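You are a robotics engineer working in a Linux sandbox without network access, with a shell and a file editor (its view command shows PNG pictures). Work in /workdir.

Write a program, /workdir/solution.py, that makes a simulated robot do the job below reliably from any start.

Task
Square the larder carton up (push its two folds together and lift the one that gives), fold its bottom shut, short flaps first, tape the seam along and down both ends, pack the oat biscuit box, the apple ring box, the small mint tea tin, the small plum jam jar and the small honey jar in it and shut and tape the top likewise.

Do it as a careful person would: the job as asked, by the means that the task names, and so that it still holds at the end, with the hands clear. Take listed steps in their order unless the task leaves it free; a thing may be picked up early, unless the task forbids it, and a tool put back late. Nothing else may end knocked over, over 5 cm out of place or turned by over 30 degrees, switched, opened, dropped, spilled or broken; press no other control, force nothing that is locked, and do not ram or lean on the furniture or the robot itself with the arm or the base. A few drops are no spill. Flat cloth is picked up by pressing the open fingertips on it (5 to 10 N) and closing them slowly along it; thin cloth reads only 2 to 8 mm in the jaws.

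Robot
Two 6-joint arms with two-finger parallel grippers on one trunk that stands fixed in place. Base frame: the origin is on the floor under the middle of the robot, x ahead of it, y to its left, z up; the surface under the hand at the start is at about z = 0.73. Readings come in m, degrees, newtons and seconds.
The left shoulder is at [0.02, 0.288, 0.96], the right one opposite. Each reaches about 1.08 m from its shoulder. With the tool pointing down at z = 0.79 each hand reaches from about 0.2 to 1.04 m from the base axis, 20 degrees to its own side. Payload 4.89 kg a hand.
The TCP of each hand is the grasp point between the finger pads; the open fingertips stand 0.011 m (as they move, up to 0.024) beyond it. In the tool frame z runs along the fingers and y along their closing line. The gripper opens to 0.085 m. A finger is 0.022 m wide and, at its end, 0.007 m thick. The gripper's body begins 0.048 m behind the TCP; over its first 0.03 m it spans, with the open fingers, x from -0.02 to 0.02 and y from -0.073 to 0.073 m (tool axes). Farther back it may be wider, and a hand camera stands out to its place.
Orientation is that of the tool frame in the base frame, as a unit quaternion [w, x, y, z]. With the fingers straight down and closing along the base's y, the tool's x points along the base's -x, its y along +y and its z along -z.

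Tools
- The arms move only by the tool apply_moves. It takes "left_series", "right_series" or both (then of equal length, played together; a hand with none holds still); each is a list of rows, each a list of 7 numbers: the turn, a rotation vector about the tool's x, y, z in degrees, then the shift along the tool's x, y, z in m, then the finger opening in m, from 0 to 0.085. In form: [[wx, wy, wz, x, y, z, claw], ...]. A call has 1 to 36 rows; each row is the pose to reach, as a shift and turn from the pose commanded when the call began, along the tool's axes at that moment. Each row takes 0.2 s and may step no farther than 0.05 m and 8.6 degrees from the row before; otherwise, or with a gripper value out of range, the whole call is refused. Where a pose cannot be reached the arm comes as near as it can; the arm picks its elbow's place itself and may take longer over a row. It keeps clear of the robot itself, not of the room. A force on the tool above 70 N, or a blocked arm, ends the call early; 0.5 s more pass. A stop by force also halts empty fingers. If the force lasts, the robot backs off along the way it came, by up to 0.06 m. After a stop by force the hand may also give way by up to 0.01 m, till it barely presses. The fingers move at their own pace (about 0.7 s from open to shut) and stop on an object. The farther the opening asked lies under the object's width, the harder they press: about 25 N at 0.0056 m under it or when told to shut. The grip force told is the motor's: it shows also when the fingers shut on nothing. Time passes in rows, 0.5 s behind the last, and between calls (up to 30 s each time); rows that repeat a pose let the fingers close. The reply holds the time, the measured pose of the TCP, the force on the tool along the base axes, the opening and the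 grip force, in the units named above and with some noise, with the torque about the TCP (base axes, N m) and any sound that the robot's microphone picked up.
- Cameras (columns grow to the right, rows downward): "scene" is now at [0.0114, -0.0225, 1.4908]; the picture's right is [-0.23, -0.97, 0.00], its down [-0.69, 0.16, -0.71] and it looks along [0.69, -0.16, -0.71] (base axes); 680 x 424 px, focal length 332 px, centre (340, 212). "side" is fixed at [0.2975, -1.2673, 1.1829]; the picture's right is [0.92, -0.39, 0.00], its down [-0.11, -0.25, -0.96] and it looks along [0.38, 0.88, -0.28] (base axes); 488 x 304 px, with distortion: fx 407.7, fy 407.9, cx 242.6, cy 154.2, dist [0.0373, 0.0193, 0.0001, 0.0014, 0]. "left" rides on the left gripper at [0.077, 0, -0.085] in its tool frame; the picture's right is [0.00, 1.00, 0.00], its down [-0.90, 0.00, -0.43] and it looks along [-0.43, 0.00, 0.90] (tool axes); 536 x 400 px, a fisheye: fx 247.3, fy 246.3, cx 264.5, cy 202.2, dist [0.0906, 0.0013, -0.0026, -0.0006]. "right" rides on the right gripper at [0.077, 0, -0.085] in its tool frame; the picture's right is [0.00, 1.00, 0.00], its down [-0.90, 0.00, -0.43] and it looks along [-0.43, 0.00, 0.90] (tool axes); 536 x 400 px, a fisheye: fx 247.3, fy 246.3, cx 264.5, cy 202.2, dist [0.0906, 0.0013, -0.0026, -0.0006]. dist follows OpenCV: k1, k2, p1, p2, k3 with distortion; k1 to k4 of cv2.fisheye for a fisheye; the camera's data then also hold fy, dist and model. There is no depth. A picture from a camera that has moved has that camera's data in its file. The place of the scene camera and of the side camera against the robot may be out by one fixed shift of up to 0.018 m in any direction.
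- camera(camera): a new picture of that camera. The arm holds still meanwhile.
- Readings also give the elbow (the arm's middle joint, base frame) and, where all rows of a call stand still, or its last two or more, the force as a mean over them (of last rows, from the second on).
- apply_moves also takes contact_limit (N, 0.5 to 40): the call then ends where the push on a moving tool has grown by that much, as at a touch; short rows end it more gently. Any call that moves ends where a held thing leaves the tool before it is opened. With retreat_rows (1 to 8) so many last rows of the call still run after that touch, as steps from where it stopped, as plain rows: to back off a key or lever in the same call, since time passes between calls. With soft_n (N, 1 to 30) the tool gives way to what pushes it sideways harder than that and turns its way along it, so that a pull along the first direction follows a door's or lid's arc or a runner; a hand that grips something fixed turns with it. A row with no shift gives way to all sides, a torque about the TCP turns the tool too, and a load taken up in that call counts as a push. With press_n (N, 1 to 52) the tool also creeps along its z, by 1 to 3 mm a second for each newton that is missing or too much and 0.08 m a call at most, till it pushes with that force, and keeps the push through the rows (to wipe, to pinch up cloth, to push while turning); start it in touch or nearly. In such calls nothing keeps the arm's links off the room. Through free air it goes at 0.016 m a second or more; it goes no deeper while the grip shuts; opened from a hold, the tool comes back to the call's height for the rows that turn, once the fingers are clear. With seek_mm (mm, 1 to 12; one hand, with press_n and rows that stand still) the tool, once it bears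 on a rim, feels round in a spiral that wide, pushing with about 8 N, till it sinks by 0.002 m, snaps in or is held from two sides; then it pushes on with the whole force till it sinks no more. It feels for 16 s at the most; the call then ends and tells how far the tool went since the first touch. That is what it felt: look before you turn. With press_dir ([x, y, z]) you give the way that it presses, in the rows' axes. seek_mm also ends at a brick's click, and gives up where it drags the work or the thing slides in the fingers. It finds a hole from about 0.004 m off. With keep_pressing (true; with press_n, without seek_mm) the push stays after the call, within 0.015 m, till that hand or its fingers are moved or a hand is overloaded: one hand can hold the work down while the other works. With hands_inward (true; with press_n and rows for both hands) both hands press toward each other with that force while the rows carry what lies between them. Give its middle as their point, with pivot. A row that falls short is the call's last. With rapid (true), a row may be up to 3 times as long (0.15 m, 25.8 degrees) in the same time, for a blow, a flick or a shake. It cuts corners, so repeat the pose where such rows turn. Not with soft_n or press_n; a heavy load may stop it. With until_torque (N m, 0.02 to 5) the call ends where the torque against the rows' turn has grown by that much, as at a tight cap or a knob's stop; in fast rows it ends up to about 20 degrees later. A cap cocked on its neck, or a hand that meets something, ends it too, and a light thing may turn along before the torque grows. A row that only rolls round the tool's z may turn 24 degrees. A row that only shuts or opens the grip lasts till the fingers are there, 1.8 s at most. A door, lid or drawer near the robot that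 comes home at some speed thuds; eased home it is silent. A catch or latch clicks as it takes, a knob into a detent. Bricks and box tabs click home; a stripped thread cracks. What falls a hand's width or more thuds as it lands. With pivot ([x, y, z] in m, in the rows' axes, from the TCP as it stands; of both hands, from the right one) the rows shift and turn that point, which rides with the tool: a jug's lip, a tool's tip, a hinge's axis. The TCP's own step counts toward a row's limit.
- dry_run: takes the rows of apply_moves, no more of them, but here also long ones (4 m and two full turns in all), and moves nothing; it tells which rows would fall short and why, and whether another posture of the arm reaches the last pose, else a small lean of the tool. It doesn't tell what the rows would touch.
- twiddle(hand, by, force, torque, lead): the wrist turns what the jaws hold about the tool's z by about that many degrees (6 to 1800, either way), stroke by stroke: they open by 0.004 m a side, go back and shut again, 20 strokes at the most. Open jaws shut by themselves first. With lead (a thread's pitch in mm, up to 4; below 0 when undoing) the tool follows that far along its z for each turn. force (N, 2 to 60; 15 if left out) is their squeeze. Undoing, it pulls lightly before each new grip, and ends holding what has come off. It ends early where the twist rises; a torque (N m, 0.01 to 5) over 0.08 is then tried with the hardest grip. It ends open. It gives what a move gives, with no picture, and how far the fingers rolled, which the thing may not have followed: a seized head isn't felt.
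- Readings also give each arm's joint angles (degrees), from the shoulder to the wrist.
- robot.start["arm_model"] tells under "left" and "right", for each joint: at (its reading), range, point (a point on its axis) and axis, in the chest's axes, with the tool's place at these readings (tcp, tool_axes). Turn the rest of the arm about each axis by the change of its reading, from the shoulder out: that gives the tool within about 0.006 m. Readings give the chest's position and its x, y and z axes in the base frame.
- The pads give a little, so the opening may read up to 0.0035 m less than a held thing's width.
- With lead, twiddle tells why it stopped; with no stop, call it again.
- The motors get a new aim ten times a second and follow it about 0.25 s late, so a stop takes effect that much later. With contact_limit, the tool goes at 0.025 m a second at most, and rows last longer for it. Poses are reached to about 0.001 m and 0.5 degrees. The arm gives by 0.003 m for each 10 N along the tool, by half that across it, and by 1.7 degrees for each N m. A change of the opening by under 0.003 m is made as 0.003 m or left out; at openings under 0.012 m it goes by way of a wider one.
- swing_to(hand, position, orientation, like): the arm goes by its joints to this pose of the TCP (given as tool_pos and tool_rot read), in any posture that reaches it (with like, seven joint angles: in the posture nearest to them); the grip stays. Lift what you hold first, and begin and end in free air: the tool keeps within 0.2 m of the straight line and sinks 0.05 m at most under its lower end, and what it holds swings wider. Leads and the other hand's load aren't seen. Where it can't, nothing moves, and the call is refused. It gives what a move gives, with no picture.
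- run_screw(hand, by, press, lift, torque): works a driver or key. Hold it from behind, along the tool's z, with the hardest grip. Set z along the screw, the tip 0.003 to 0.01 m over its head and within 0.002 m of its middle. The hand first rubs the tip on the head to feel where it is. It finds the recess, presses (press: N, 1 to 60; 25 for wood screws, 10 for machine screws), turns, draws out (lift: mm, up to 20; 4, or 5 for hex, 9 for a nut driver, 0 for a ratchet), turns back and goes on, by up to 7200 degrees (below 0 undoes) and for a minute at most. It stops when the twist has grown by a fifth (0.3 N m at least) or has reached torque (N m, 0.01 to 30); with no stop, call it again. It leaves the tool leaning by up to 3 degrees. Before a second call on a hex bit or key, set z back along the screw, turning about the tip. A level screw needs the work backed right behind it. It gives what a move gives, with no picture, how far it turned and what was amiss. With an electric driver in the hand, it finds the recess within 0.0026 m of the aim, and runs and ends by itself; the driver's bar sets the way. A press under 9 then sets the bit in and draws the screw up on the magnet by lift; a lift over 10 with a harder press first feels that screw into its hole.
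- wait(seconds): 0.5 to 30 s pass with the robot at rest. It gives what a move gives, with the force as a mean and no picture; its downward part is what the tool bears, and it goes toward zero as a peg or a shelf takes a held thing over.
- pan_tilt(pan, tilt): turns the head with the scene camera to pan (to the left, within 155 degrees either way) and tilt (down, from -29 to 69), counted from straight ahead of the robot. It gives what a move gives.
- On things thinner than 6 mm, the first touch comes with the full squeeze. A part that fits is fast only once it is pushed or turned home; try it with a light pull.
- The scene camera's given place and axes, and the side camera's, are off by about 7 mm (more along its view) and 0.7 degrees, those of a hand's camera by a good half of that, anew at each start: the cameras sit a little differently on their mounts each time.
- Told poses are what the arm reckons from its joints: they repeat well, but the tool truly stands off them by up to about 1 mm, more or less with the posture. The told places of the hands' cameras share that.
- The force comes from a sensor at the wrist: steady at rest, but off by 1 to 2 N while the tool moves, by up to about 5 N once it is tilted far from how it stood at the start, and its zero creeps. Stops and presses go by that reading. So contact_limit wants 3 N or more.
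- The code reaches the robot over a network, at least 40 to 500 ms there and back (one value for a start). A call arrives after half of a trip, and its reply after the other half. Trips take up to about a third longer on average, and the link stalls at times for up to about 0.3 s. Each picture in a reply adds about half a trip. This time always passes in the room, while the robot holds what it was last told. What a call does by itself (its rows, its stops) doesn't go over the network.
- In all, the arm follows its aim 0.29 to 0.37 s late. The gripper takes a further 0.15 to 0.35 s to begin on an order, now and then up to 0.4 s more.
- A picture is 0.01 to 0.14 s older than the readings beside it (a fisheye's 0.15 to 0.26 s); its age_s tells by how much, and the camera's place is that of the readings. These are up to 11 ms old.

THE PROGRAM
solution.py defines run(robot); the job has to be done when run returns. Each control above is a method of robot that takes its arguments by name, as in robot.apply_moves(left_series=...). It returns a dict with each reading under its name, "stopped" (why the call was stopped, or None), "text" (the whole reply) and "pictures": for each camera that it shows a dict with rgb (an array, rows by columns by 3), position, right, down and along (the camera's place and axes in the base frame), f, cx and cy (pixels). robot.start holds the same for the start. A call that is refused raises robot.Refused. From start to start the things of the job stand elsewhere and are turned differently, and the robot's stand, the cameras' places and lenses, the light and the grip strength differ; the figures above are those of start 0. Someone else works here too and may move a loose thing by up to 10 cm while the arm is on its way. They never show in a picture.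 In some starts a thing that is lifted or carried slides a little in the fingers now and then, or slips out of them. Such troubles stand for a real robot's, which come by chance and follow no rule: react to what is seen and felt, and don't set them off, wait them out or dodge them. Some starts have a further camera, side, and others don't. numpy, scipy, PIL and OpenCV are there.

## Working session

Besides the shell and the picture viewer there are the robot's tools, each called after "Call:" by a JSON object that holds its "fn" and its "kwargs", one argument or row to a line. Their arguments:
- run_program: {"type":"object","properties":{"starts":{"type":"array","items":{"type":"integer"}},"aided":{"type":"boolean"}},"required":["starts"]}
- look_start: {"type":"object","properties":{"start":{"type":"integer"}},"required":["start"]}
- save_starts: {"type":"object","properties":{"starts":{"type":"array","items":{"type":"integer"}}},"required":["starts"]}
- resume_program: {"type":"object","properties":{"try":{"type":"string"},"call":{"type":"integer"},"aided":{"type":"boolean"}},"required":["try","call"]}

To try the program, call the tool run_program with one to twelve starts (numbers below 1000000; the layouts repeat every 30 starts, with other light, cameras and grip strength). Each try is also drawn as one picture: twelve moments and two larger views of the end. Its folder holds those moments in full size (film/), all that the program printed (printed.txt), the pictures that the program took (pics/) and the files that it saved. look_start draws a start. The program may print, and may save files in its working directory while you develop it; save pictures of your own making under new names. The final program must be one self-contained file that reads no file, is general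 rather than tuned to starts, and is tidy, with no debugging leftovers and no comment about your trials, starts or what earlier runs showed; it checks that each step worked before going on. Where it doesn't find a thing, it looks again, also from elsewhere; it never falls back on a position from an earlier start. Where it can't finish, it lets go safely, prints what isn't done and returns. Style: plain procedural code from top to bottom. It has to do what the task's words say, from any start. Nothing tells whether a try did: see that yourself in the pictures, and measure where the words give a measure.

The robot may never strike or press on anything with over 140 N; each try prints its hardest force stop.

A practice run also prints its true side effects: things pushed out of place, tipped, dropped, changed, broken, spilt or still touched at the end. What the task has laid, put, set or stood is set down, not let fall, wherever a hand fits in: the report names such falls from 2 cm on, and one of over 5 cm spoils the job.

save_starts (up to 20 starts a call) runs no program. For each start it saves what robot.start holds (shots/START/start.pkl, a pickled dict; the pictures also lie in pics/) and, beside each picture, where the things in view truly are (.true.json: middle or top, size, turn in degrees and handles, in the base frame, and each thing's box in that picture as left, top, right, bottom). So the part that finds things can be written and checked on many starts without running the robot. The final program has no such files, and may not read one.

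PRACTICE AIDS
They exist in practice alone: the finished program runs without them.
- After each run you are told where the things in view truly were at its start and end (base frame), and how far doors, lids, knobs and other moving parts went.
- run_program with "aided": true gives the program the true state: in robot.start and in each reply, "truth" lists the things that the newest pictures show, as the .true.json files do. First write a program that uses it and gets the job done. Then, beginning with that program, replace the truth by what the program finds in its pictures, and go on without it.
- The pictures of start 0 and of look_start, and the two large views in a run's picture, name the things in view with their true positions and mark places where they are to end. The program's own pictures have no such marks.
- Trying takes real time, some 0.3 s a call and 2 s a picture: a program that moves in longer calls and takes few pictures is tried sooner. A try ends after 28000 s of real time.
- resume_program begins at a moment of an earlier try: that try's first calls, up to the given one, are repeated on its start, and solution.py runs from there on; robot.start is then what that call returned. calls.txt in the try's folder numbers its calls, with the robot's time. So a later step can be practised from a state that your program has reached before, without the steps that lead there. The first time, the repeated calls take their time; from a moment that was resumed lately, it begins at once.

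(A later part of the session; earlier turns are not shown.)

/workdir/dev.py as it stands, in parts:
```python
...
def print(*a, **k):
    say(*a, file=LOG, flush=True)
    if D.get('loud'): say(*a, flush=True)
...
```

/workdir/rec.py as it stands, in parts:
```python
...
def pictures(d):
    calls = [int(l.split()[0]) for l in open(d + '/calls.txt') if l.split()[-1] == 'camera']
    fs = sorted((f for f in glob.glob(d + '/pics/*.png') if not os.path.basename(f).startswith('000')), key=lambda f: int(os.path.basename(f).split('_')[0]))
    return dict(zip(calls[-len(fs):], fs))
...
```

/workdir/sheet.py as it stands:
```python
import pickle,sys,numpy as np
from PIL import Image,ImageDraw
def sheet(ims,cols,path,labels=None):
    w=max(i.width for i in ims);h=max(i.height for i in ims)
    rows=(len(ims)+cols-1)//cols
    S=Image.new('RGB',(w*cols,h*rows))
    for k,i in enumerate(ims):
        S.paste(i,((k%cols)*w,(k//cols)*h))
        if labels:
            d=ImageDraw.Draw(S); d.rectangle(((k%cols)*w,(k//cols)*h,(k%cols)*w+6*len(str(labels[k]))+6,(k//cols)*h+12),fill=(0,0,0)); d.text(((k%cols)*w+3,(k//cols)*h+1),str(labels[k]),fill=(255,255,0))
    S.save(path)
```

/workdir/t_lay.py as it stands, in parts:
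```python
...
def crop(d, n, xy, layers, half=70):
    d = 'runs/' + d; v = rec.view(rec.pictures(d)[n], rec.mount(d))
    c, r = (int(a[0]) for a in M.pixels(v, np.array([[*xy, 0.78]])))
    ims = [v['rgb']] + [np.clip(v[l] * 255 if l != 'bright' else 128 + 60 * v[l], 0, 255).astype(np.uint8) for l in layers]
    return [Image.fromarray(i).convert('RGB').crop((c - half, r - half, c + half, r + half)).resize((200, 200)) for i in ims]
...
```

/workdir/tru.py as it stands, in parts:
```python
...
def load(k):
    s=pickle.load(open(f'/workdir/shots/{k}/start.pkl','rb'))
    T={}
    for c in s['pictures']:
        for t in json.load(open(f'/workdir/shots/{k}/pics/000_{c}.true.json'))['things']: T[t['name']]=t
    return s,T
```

View /tmp/v.png

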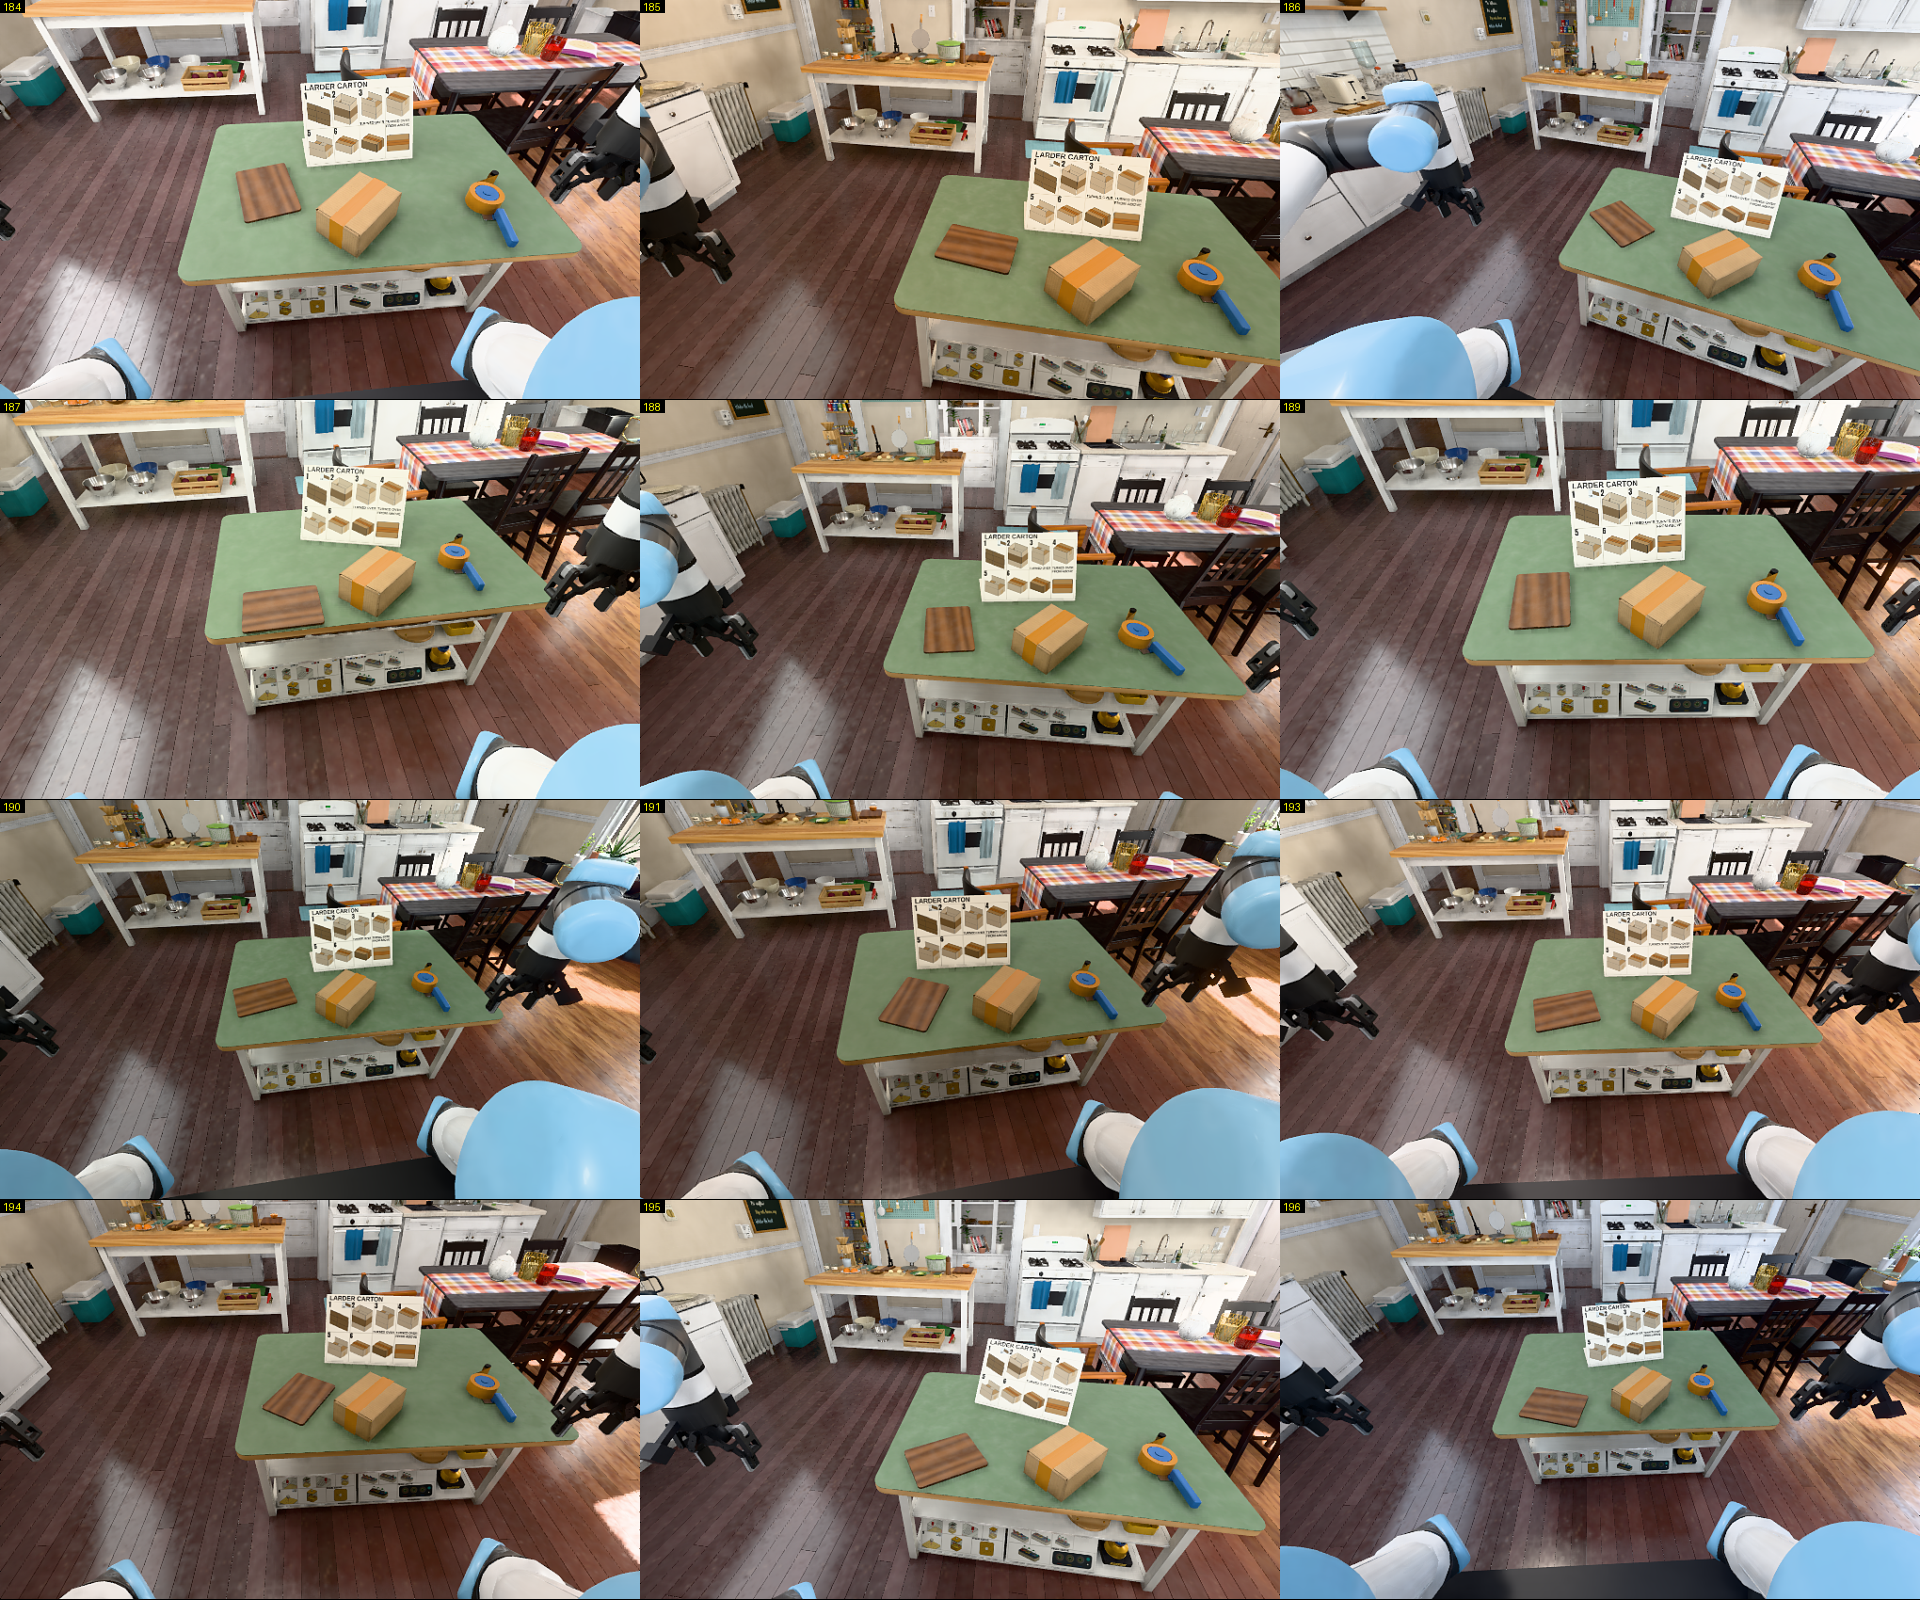

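```bash
cd /workdir && cat src/e_tape.py; ls runs/090_start191/pics | grep png | tail -n 16 | tr '\n' ' '; python - <<'E'
from PIL import Image
im=Image.open('/workdir/runs/090_start191/film.png'); print(im.size)
E
```

```text
# ---------------------------------------------------------------- taping

def tool_in_gun(slant):
    return frame([sin(slant), 0, -cos(slant)], X)


def find_gun(body=GUN):
    guess = STATE['gun']
    for swivel in (20, -80, 150, 35):
        view = look('right', placed([0, 0, corners_of(body)[:, 2].max()], guess), 0.266, swivel)
        pose, score = search(view, body, guess, 0.12, 180, 0.006)
        note('gun', pose, score, view=view, body=body)
        if score > 0.55 and np.linalg.norm(pose[:2] - guess[:2]) < 0.05:
            STATE['gun'] = pose
            return pose
        guess = pose if score > 0.55 else find_on_table('tape gun', body, 0, 180, 0.86, 0.55 if body is GUN else 0.35)
    raise Failed('the tape gun is not to be seen')


def gun_lift(pose, slant, grip, pulls):
    """The nearest place to this pose where the arm can tip the gun up on its nose and lift it, and the aims for that.

    The nose is drawn toward the table's edge only as far as the reach needs.
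    """
    home = level(BASE['right'] - placed(grip, pose))

    def way(place, draw):
        start, aims = placed(grip, place), []
        for angle in np.linspace(0, GUN_TIP, 21):
            gun = rot(UP, place[2]) @ rot(Y, angle)
            aims.append((start - (gun @ (GUN_NOSE - grip))[2] * UP + home * draw * (angle / GUN_TIP) ** 1.5, gun @ tool_in_gun(slant), 0.0))
        away = aims[-1][0] - placed([0, 0, 0], STATE['carton'])
        return aims + [shifted(aims[-1], 0.03 * UP + 0.015 * home + max(0, 0.3 - np.hypot(*away[:2])) * level(away))]

    for pull, twist in sorted(product(pulls, range(-16, 17, 4)), key=lambda change: change[0] / 0.03 + abs(change[1]) / 16):
        place = pose + [*pull * home[:2], twist]
        for draw in np.arange(-0.08, 0.25, 0.02):
            aims = way(place, draw)
            if reaches('right', *aims):
                return place, aims
    raise Failed('the tape gun\'s place is out of reach')


def swivel_between(first, second):
    return np.degrees(np.arctan2(second[1, 1], second[0, 1]) - np.arctan2(first[1, 1], first[0, 1])) % 360


def swivel_to(axes):
    """Turn the right hand about the upright to about these axes, the way round that its wrist allows."""
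    position, now, opening = STATE['right']
    ahead = swivel_between(now, axes)

    def way(angle):
        return [(position, rot(UP, part) @ now, opening) for part in np.linspace(0, angle, 30)]
    move('right', *way(first_in_reach('right', sorted((ahead, ahead - 360), key=abs), way)))


def backed(aim):
    return shifted(aim, 0.02 * UP - 0.065 * aim[1][:, 2])


def grip_gun(point, axes, width=0.021):
    grasp = point, axes, width + 0.029
    travel('right', backed(grasp), 0.95)
    if move('right', shifted(grasp, -0.04 * grasp[1][:, 2]), grasp, step=0.005, hold=2, touch=10):
        raise Failed('the fingers met something on the way to the tape gun')
    found = set_jaws('right', 0)
    note('gun grip', found, force('right'))
    if abs(found - width) > 0.006:
        set_jaws('right', grasp[2])
        raise Failed('the tape gun is not in the jaws')
    STATE['put down'] = {'right': partial(release_gun, grasp[2])}


def release_gun(opening=0.05):
    STATE['put down'] = {}
    set_jaws('right', opening)
    move('right', backed(STATE['right']), step=0.02)


def lay_gun_flat(near):
    """Pinch the raised nose of a gun that stands on its rim, draw it near and tip it over, knob up."""
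    pose = find_gun(GUN_ON_RIM)
    pose[2] %= 360
    nose, edge = on_rim(ROLLER), -0.025 * Y
    ranked = []
    for pitch, camera, yaw in product(range(25, 140, 10), (Y, -Y), (pose[2], 160, 180, 200)):
        fingers = -cos(pitch) * X - sin(pitch) * UP
        goal = placed(0.1 * Y, [*near, yaw], yaw)
        stations = [(passed, np.eye(3)) for passed in np.linspace(pose, goal, 12)] + [(goal, rot(X, tilt)) for tilt in range(10, 56, 5)]
        aims = [(placed(edge + tilt @ (nose - edge), passed), rot(UP, passed[2]) @ tilt @ frame(fingers, np.cross(fingers, camera)), 0.0)
                for passed, tilt in stations]
        before, after = backed(aims[0]), backed(aims[-1])
        if reaches('right', before, *aims, after):
            gap = min(room('right', (*aim[:2], OPEN), None) for aim in (before, *aims[1:], after))
            ranked.append((min(gap, 0.02) - 1e-4 * abs(yaw - pose[2]), gap, aims))
    _, gap, aims = max(ranked, key=lambda way: way[0], default=(0, 0, None))
    if gap < 0.003:
        raise Failed('the tape gun stands out of reach')
    note('rim', pose, gap, aims[0][1][:, 2], aims[-1][0])
    grip_gun(*aims[0][:2], 0.055)
    move('right', *aims, step=0.008, turn=3, hold=2)
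    release_gun(OPEN)
    STATE['gun'] = np.append(near, 180)


def draw_gun_near(pose, near):
    """Pinch the knob in the middle of the gun's roll, and slide the gun by it."""
    knob, shift = placed(GUN_KNOB, pose), np.append(near - pose[:2], 0)
    out = level(knob - BASE['right'])

    def way(choice):
        lean, bearing = choice
        axes = frame(sin(lean) * rot(UP, bearing) @ out - cos(lean) * UP, UP)
        return [(tip_at(point, axes, 0.026, (-0.011, 0))[0], axes, 0.044) for point in (knob + 0.015 * UP, knob, knob + shift)]
    travel('right', way(first_in_reach('right', product(range(30, 66, 5), (0, 15, -15)), way))[0], 0.95)
    nudge('right', -0.022 * UP, step=0.002, touch=4)
    nudge('right', 0.001 * UP)
    if set_jaws('right', 0) > 0.015:
        nudge('right', shift, step=0.01, hold=2)
        STATE['gun'] = pose + shift
    release_gun()


def slide_gun_back():
    """Draw a fallen gun near, turn it as it first lay and slide it to its place, with a new grip where the reach ends."""
    place = gun_lift(STATE['gun place'], GUN_SLANT, GUN_GRIP, (0.01, 0.02, 0.03))[0]
    out = place[:2] - BASE['right'][:2]
    near = place[:2] - max(0, np.linalg.norm(out) - 0.85) * unit(out)

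    def way(poses, slant):
        grip, tool = GUN_GRIP + [0.0005 * min(slant, 0), 0, 0.007], tool_in_gun(slant) @ rot(UP, 180 * (slant < 0))
        return [(placed(grip, passed, TABLE + GUN_MIDDLE), rot(UP, passed[2]) @ tool, 0.0) for passed in poses]

    for _ in range(5):
        try:
            pose = find_gun()
        except Failed:
            lay_gun_flat(near)
            continue
        yaw = pose[2] + (place[2] - pose[2] + 180) % 360 - 180
        stops = [pose, [*near, pose[2]], [*near, yaw], [*place[:2], yaw]]
        path = np.vstack([np.linspace(first, last, 12) for first, last in zip(stops, stops[1:])])
        ways = (way(path[:count], slant) for count in (36, 24, 20, 16, 12) for slant in (0, -1, 15, -15, 30, -30, 42, -42))
        aims = next((aims for aims in ways if reaches('right', backed(aims[0]), *aims, backed(aims[-1]))), None)
        if aims is None:
            draw_gun_near(pose, near)
            continue
        grip_gun(*aims[0][:2])
        move('right', *aims, step=0.01, turn=5, hold=2)
        release_gun()
        STATE['gun'] = path[len(aims) - 1]
        if len(aims) == len(path):
            STATE['gun offset'] = STATE.pop('gun place') - place
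            return
    raise Failed('the tape gun cannot be brought back to its place')


def take_gun():
    pose = find_gun()
    way = gun_lift(pose, GUN_SLANT, GUN_GRIP, [0])[1]
    grip_gun(placed(GUN_GRIP, pose, TABLE + GUN_MIDDLE), way[0][1])
    STATE['gun place'] = pose + STATE['gun offset']
    STATE['put down'], STATE['gun grip'] = {'right': return_gun}, (GUN_SLANT, GUN_GRIP)
    move('right', *way, step=0.02, hold=2)


def gun_in_hand():
    """Whether the roll is seen in the hand. From it follow the tool's slant against the gun and the gripped point."""
    view = snap('right')
    position, axes, _ = read_aim('right')

    def roll(v):
        gun = axes @ tool_in_gun(v[0]).T
        return {layer: [position + (parts[0] - GUN_MIDDLE * UP - v[1:]) @ gun.T - TABLE * UP] for layer, parts in GUN.items()}
    fit = np.append(*STATE['gun grip'])
    for gap in (16, 6, 2):
        fit = polish(lambda v: agreement(view, roll(v), np.zeros(3), gap), fit, gap * A([0.2, 4e-4, 2e-4, 4e-4]))
    seen = agreement(view, roll(fit), np.zeros(3)) > 0.5
    note('in hand', fit[0], fit[1:] * 1000, agreement(view, roll(fit), np.zeros(3)), view=view, pose=np.zeros(3), body=roll(fit))
    if seen:
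        STATE['gun grip'] = fit[0], fit[1:]
    return seen


def return_gun():
    gun_in_hand()
    place, way = gun_lift(STATE['gun place'], *STATE['gun grip'], (0, 0.01, 0.02, 0.03))
    (position, axes, _), (now, held, _) = way[-1], STATE['right']
    move('right', raised('right', (position, held, 0.0), now[2]), (position, rot(UP, swivel_between(axes, held)) @ axes, 0.0), step=0.03)
    swivel_to(axes)
    move('right', *way[::-1], step=0.02, hold=1)
    note('gun down', force('right'), place - STATE['gun place'])
    STATE['gun'], STATE['gun offset'] = place, STATE.pop('gun place') - place
    release_gun()


def hold_flaps(pose, end):
    """Press both long flaps shut with the left hand's fingers, which follow the flaps inward."""
    ex = axes_of(pose)[0]

    def holder(lean, angle, up=0.0):
        point = placed([-0.07, 0, LONG_CREASE + 0.051 * cos(angle) + CARD * sin(angle) + up], pose, MIDDLE[end])
        opening = 2 * (HALF_Y - 0.051 * sin(angle) + CARD * cos(angle))
        return tip_at(point, frame(sin(lean) * ex - cos(lean) * UP, -UP), opening, (0.011, 0))

    lean = first_in_reach('left', range(40, 60, 3), lambda a: [holder(a, 45, 0.045), holder(a, 90)])
    travel('left', holder(lean, 45, 0.045))
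    unloaded = force('left')
    move('left', *[holder(lean, angle, -0.004 * (angle - 45) / 45) for angle in range(45, 91, 3)], step=0.01)
    move('left', holder(lean, 90, -0.012), step=0.003, hold=2)
    press_down(unloaded, 18, 'long flaps held')


def hold_beside_seam(pose, end):
    """Move the left hand off the seam, onto the carton's far edge, leaning out of the gun's way."""
    def holder(choice, up):
        lean, x, bearing = choice
        point = placed([x, 0.062, LONG_CREASE + CARD + up], pose, MIDDLE[end])
        toward = rot(UP, pose[2] - bearing) @ X
        axes = frame(sin(lean) * toward - cos(lean) * UP, np.cross(UP, toward))
        return tip_at(point, axes, 0, (0, -0.007 * np.sign(axes[2, 1])))

    choice = first_in_reach('left', product((48, 56, 64), (-0.055, -0.075, -0.095), range(50, 15, -4)), lambda c: [holder(c, 0.02), holder(c, 0)])
    nudge('left', 0.02 * UP, step=0.005)
    move('left', holder(choice, 0.02), step=0.02, hold=2)
    unloaded = force('left')
    move('left', holder(choice, -0.01), step=0.004, hold=2)
    press_down(unloaded, 20, 'carton held')


def slit(view, pose, end, xs, ys):
    """How strongly the dark line of an untaped seam shows at these places on the carton's top."""
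    points = placed(box(xs, ys, [LONG_CREASE + CARD]), pose, MIDDLE[end]).reshape(len(xs), len(ys), 3)
    right, seam, left = (sample(view, 'bright', points + aside * axes_of(pose)[1]) for aside in (-0.004, 0, 0.004))
    return np.nan_to_num(np.clip(np.minimum(left, right) - seam, 0, 1))


def seam_offset(pose, end, tape_web):
    """How far the seam lies to the side of the gun's tape, as the left hand's camera sees them."""
    view = snap('left')
    shifts = np.arange(-0.024, 0.024, 0.0005)
    dark = slit(view, pose, end, np.arange(-0.1, 0.03, 0.003), shifts).mean(0)
    tape = agreement(view, tape_web, np.zeros(3), 2, shifts=shifts[:, None, None] * axes_of(pose)[1])
    note('seam', shifts[dark.argmax()], dark.max(), 'tape', shifts[tape.argmax()], tape.max(), view=view, body=tape_web, pose=np.zeros(3))
    return shifts[dark.argmax()] - shifts[tape.argmax()] if dark.max() > 0.25 and tape.max() > 0.25 else 0


def roller(x, z, facing, lean, push, gap=0.0):
    """The aim that presses the gun's roller on a point of the seam's path. It allows for the give of arm and grip.

    The point lies x along the seam and z over it, on a face turned up from the far end wall by facing.
    """
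    (pose, end), (slant, grip) = STATE['taping'], STATE['gun grip']
    ex, ey = axes_of(pose)
    normal, back = cos(facing) * ex + sin(facing) * UP, sin(facing) * ex - cos(facing) * UP
    nose = sin(lean) * ex - cos(lean) * UP
    gun = np.column_stack([nose, np.cross(-ey, nose), -ey])
    lever = gun @ (ROLLER - grip)
    load = push * (normal + 0.25 * back)
    swing = unit(np.cross(ey, lever))
    give = 0.0004 * (load - 4.5 * UP) + 0.0018 * np.dot(load - 1.9 * UP, swing) * swing
    centre = placed([x, 0, LONG_CREASE + CARD + z], pose, MIDDLE[end]) + (ROLLER_RADIUS + gap) * normal
    return centre + STATE['path shift'] - give - lever, gun @ tool_in_gun(slant), 0.0


def hover(*station):
    STATE['station'] = station
    move('right', roller(*station, 0, 0.012), step=0.015, hold=2)
    STATE['unloaded'] = force('right')


def roll(*stations):
    STATE['station'], STATE['heard'] = stations[-1][:4], ''
    if move('right', *[roller(*station) for station in stations], step=0.004, turn=4, hold=2, touch=20):
        raise Failed('the tape gun is caught on the carton')
    note('roll', stations[-1], (force('right') - STATE['unloaded']) @ rot(UP, STATE['taping'][0][2]), STATE['reply']['right_width'], STATE['path shift'] @ rot(UP, STATE['taping'][0][2]) * 1000)


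def settle(x, z, facing, lean, push):
    """Press the roller on one point, and shift the whole path until the push there is as planned."""
    normal = cos(facing) * axes_of(STATE['taping'][0])[0] + sin(facing) * UP
    give = np.dot(roller(x, z, facing, lean, 0)[0] - roller(x, z, facing, lean, 1)[0], normal)
    for _ in range(5):
        roll((x, z, facing, lean, push))
        excess = np.dot(force('right') - STATE['unloaded'], normal) - push
        STATE['path shift'] = STATE['path shift'] + np.clip(excess * give, -0.005, 0.005) * normal
        if abs(excess) < 2:
            return
    raise Failed('the carton is not felt under the roller')


def lift_off():
    x, z, facing, lean = STATE['station']
    move('right', roller(x, z, facing, lean, 0, 0.03), step=0.008)
    move('right', roller(x, 0.07, facing, 15, 0, 0.035), step=0.02)


def tab_laid(end, wall):
    """Whether tape has been heard to come off the roll on this end wall."""
    if 'rip' in STATE['heard']:
        STATE['tabs'].add((end, wall))
    return (end, wall) in STATE['tabs']


def lay_strip(pose, end):
    """Roll one strip up the far end wall, along the seam and down the near end wall, and cut it."""
    ex, ey = axes_of(pose)
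    edge = HALF_X + CARD
    STATE['path shift'] = STATE['path shift'] - 0.04 * ey
    hover(0.095, 0, 90, 28)
    settle(0.095, 0, 90, 28, 7)
    nudge('right', 0.02 * UP, step=0.01)
    STATE['path shift'] = STATE['path shift'] + 0.04 * ey - 0.001 * UP
    lean = first_in_reach('right', (-20, -10, 0), lambda a: [roller(edge, z, 0, a, 0, 0.02) for z in (0.02, -TAB)])
    move('right', roller(edge, 0.02, 0, lean, 0, 0.015), step=0.02)
    for aside in (0, 0.007, -0.014):
        STATE['path shift'] = STATE['path shift'] + aside * ey
        hover(edge, -TAB, 0, lean)
        settle(edge, -TAB, 0, lean, 5)
        roll((edge, -TAB, 0, lean, 8), (edge, 0.035 - TAB, 0, lean, 8))
        if tab_laid(end, 'far'):
            break
        nudge('right', 0.02 * ex, step=0.01)
    else:
        raise Failed('the tape does not take')
    roll(*[(edge, 0, facing, lean + (10 - lean) * facing / 90, 7.5) for facing in range(0, 91, 15)])
    for x, lean in ((0.1, 19), (0.07, 30), (0.02, 30)):
        settle(x, 0, 90, lean, 9)
    roll((0.02, 0, 90, 30, 6))
    hold_beside_seam(pose, end)
    for x, lean in ((0.02, 30), (-0.035, 42), (-0.09, 55)):
        settle(x, 0, 90, lean, 8.5)
    roll((-edge, 0, 90, 60, 7.5), (-edge - 0.015, 0, 90, 62, 5))
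    STATE['path shift'] = STATE['path shift'] - 0.004 * ex
    roll((-edge, -0.014, 180, 62, 0, 0.004), (-edge, -0.017, 180, 62, 3))
    settle(-edge, -0.017, 180, 62, 6.5)
    roll((-edge, -TAB, 180, 62, 8))
    tab_laid(end, 'near')
    for lean in (50, 42, 34):
        roll((-edge, -TAB, 180, lean, 6))
        if 'snap' in STATE['heard']:
            break


def tape_seam(pose, end):
    STATE['taping'], STATE['path shift'] = (pose, end), np.zeros(3)
    over, hanging, _ = roller(HALF_X, 0, 90, 0, 0, 0.04)
    swivel_to(hanging)
    move('right', raised('right', (STATE['right'][0], hanging, 0.0), over[2]), step=0.02, hold=2)
    if not gun_in_hand():
        raise Failed('the tape gun is not seen in the hand')
    slant, grip = STATE['gun grip']
    move('right', *[roller(HALF_X, 0, 90, 0, 0, gap) for gap in (0.045, 0.015)], step=0.03, hold=2)
    position, axes, _ = read_aim('right')
    web = [position + (part - grip) @ (axes @ tool_in_gun(slant).T).T - TABLE * UP for part in TAPE_WEB]
    STATE['path shift'] = seam_offset(pose, end, {'tape': web}) * axes_of(pose)[1]
    try:
        lay_strip(pose, end)
    finally:
        if STATE['put down']:
            lift_off()
    nudge('left', 0.03 * UP, step=0.01)


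def check_tape(end):
    pose = find_carton(partial(standing_carton, end, 0, 90, 90, 90, 90))[0]
    view = snap('right')
    bare = slit(view, pose, end, np.arange(-0.099, 0.1, 0.002), np.arange(-0.01, 0.01, 0.0005)).reshape(10, 10, -1).mean(1).max()
    band = sample(view, 'orange', placed(box(np.arange(-0.1, 0.1, 0.02), [0, 0.04], [LONG_CREASE + CARD]), pose, MIDDLE[end]))
    note('taped', bare, np.max(band[::2] - band[1::2]))
    if bare > 0.3 or not np.any(band[::2] - band[1::2] > 0.2):
        raise Failed('the seam is not taped all along')
    if (end, 'near') not in STATE['tabs']:
        raise Failed('the tape does not go down the near end')


def tape(end):
    if 'gun place' in STATE:
        slide_gun_back()
        if (end, 'near') in STATE['tabs']:
            return check_tape(end)
    pose = find_carton(partial(standing_carton, end, 0, 86, 86), (46, 46), (90, 90))[0]
    park('right')
    hold_flaps(pose, end)
    pose = find_carton(partial(standing_carton, end, 0, 90, 90, 90, 90))[0]
    take_gun()
    checkpoint('gun in hand', pose=pose)
    tape_seam(pose, end)
    return_gun()
    park('left')
    check_tape(end)


357_right.png 364_right.png 367_right.png 375_right.png 382_right.png 384_scene.png 386_right.png 396_right.png 406_right.png 412_right.png 414_right.png 422_right.png 424_left.png 457_right.png 465_right.png 466_right.png (1280, 1000)
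```

View /workdir/runs/090_start191/film.png

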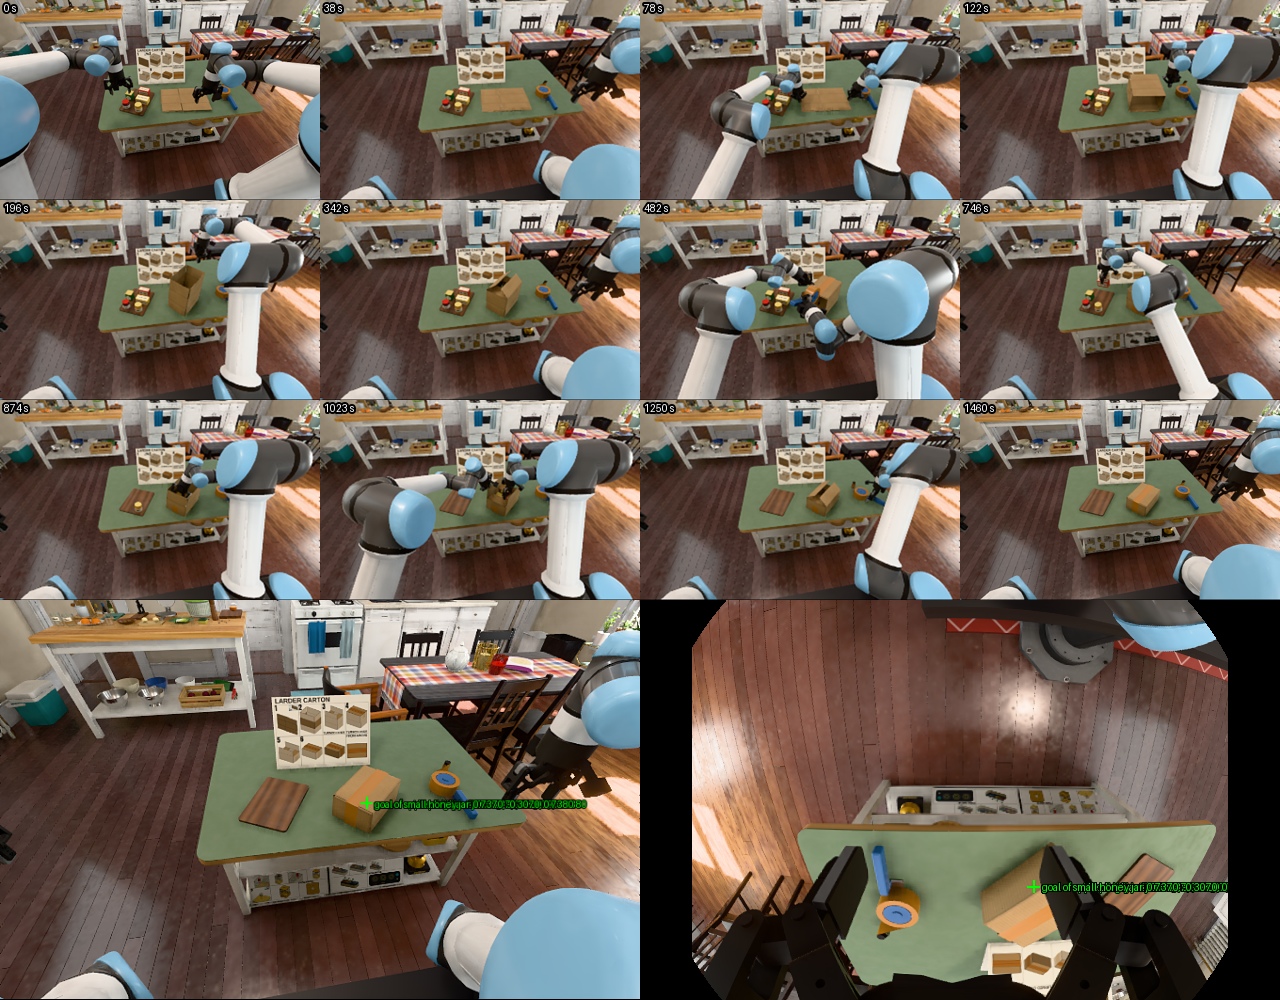

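```bash
cd /workdir && cat > /tmp/s.py <<'E'
import sys,glob,os; sys.path.insert(0,'/workdir')
from sheet import sheet
from PIL import Image
ds=sorted(glob.glob('/workdir/runs/090_start*'))
ims=[Image.open(max(glob.glob(d+'/pics/*_right.png'),key=lambda f:int(os.path.basename(f).split('_')[0]))).convert('RGB').crop((118,20,418,260)).resize((450,360),Image.LANCZOS) for d in ds]
sheet(ims,4,'/tmp/v.png',[d[-3:] for d in ds])
ims=[Image.open(d+'/film.png').convert('RGB').crop((640,600,1280,1000)).resize((480,300)) for d in ds]
sheet(ims,4,'/tmp/w.png',[d[-3:] for d in ds])
print([d[-3:] for d in ds if os.path.exists(d+'/pics/000_side.png')])
E
python /tmp/s.py
```

```text
['184', '185', '186', '187', '188', '189', '190', '191', '193', '194', '195', '196']
```

View /tmp/v.png

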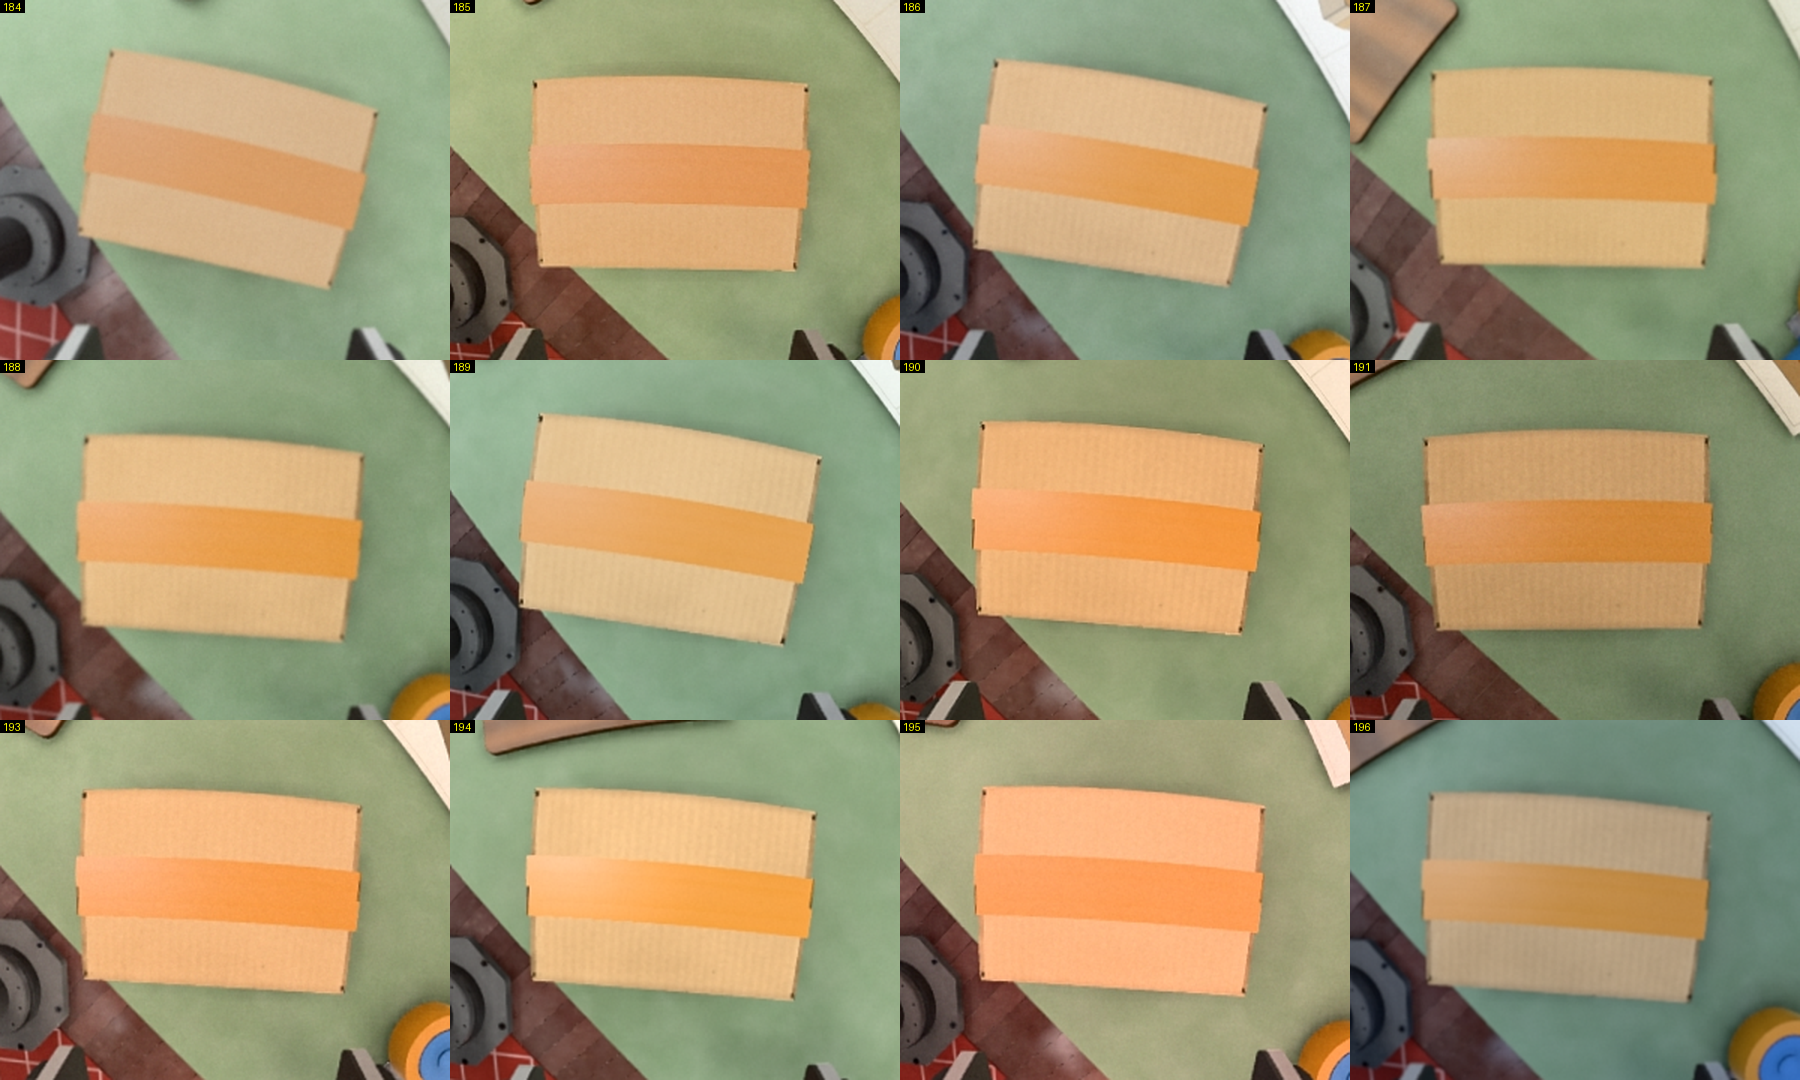

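View /tmp/w.png

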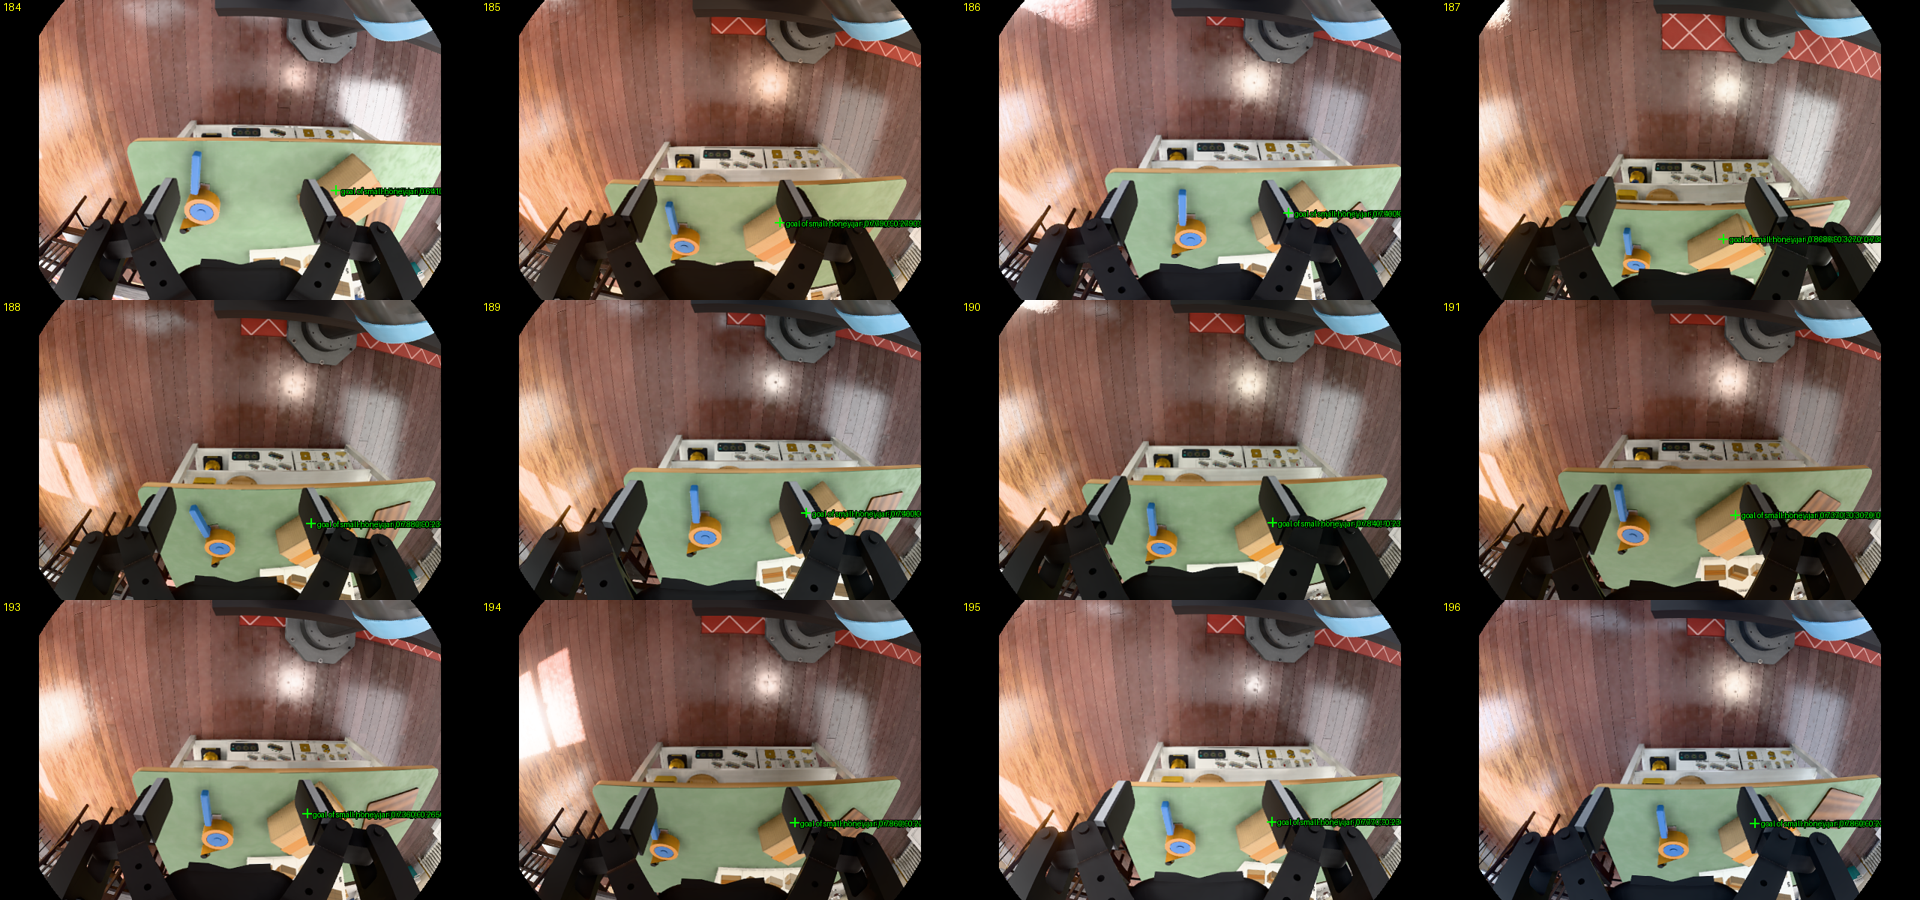

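```bash
cd /workdir && cat > /tmp/s.py <<'E'
import sys,glob,os,json; sys.path.insert(0,'/workdir')
import numpy as np, rec
from sheet import sheet
from PIL import Image
ds=sorted(glob.glob('/workdir/runs/090_start*')); B=[];G=[]
for d in ds:
    P=rec.pictures(d); R={c:f for c,f in P.items() if 'right' in f}
    c=min(c for c in R if c-1 in R); B.append(Image.open(R[c]).convert('RGB').crop((118,20,418,260)))
    J={c:json.load(open(f[:-4]+'.json')) for c,f in R.items()}
    over=[k for k in R if k>c and J[k]['position'][1]<-0.42 and J[k]['along'][2]<-0.9]
    G.append(Image.open(R[max(over)]).convert('RGB').crop((0,0,400,300)) if over else Image.new('RGB',(400,300)))
sheet(B,6,'/tmp/v.png',[d[-3:] for d in ds]); sheet(G,4,'/tmp/w.png',[d[-3:] for d in ds])
E
python /tmp/s.py; grep -nE "^\s*#" solution.py | grep -v -- '-----'; python -m pyflakes solution.py 2>/dev/null | head
```

```text
24:# The carton: inner half sizes, flaps, and the creases' distances from the middle of the walls.
30:# The tape gun as it lies: x from handle to nose, z up from its middle.
40:# The goods in packing order, with their places in the carton: along the seam, and on which side of it.
46:# Holds on the goods: the tilt across the closing line, the jaws' slack, and how much higher than usual the fingertips go.
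```

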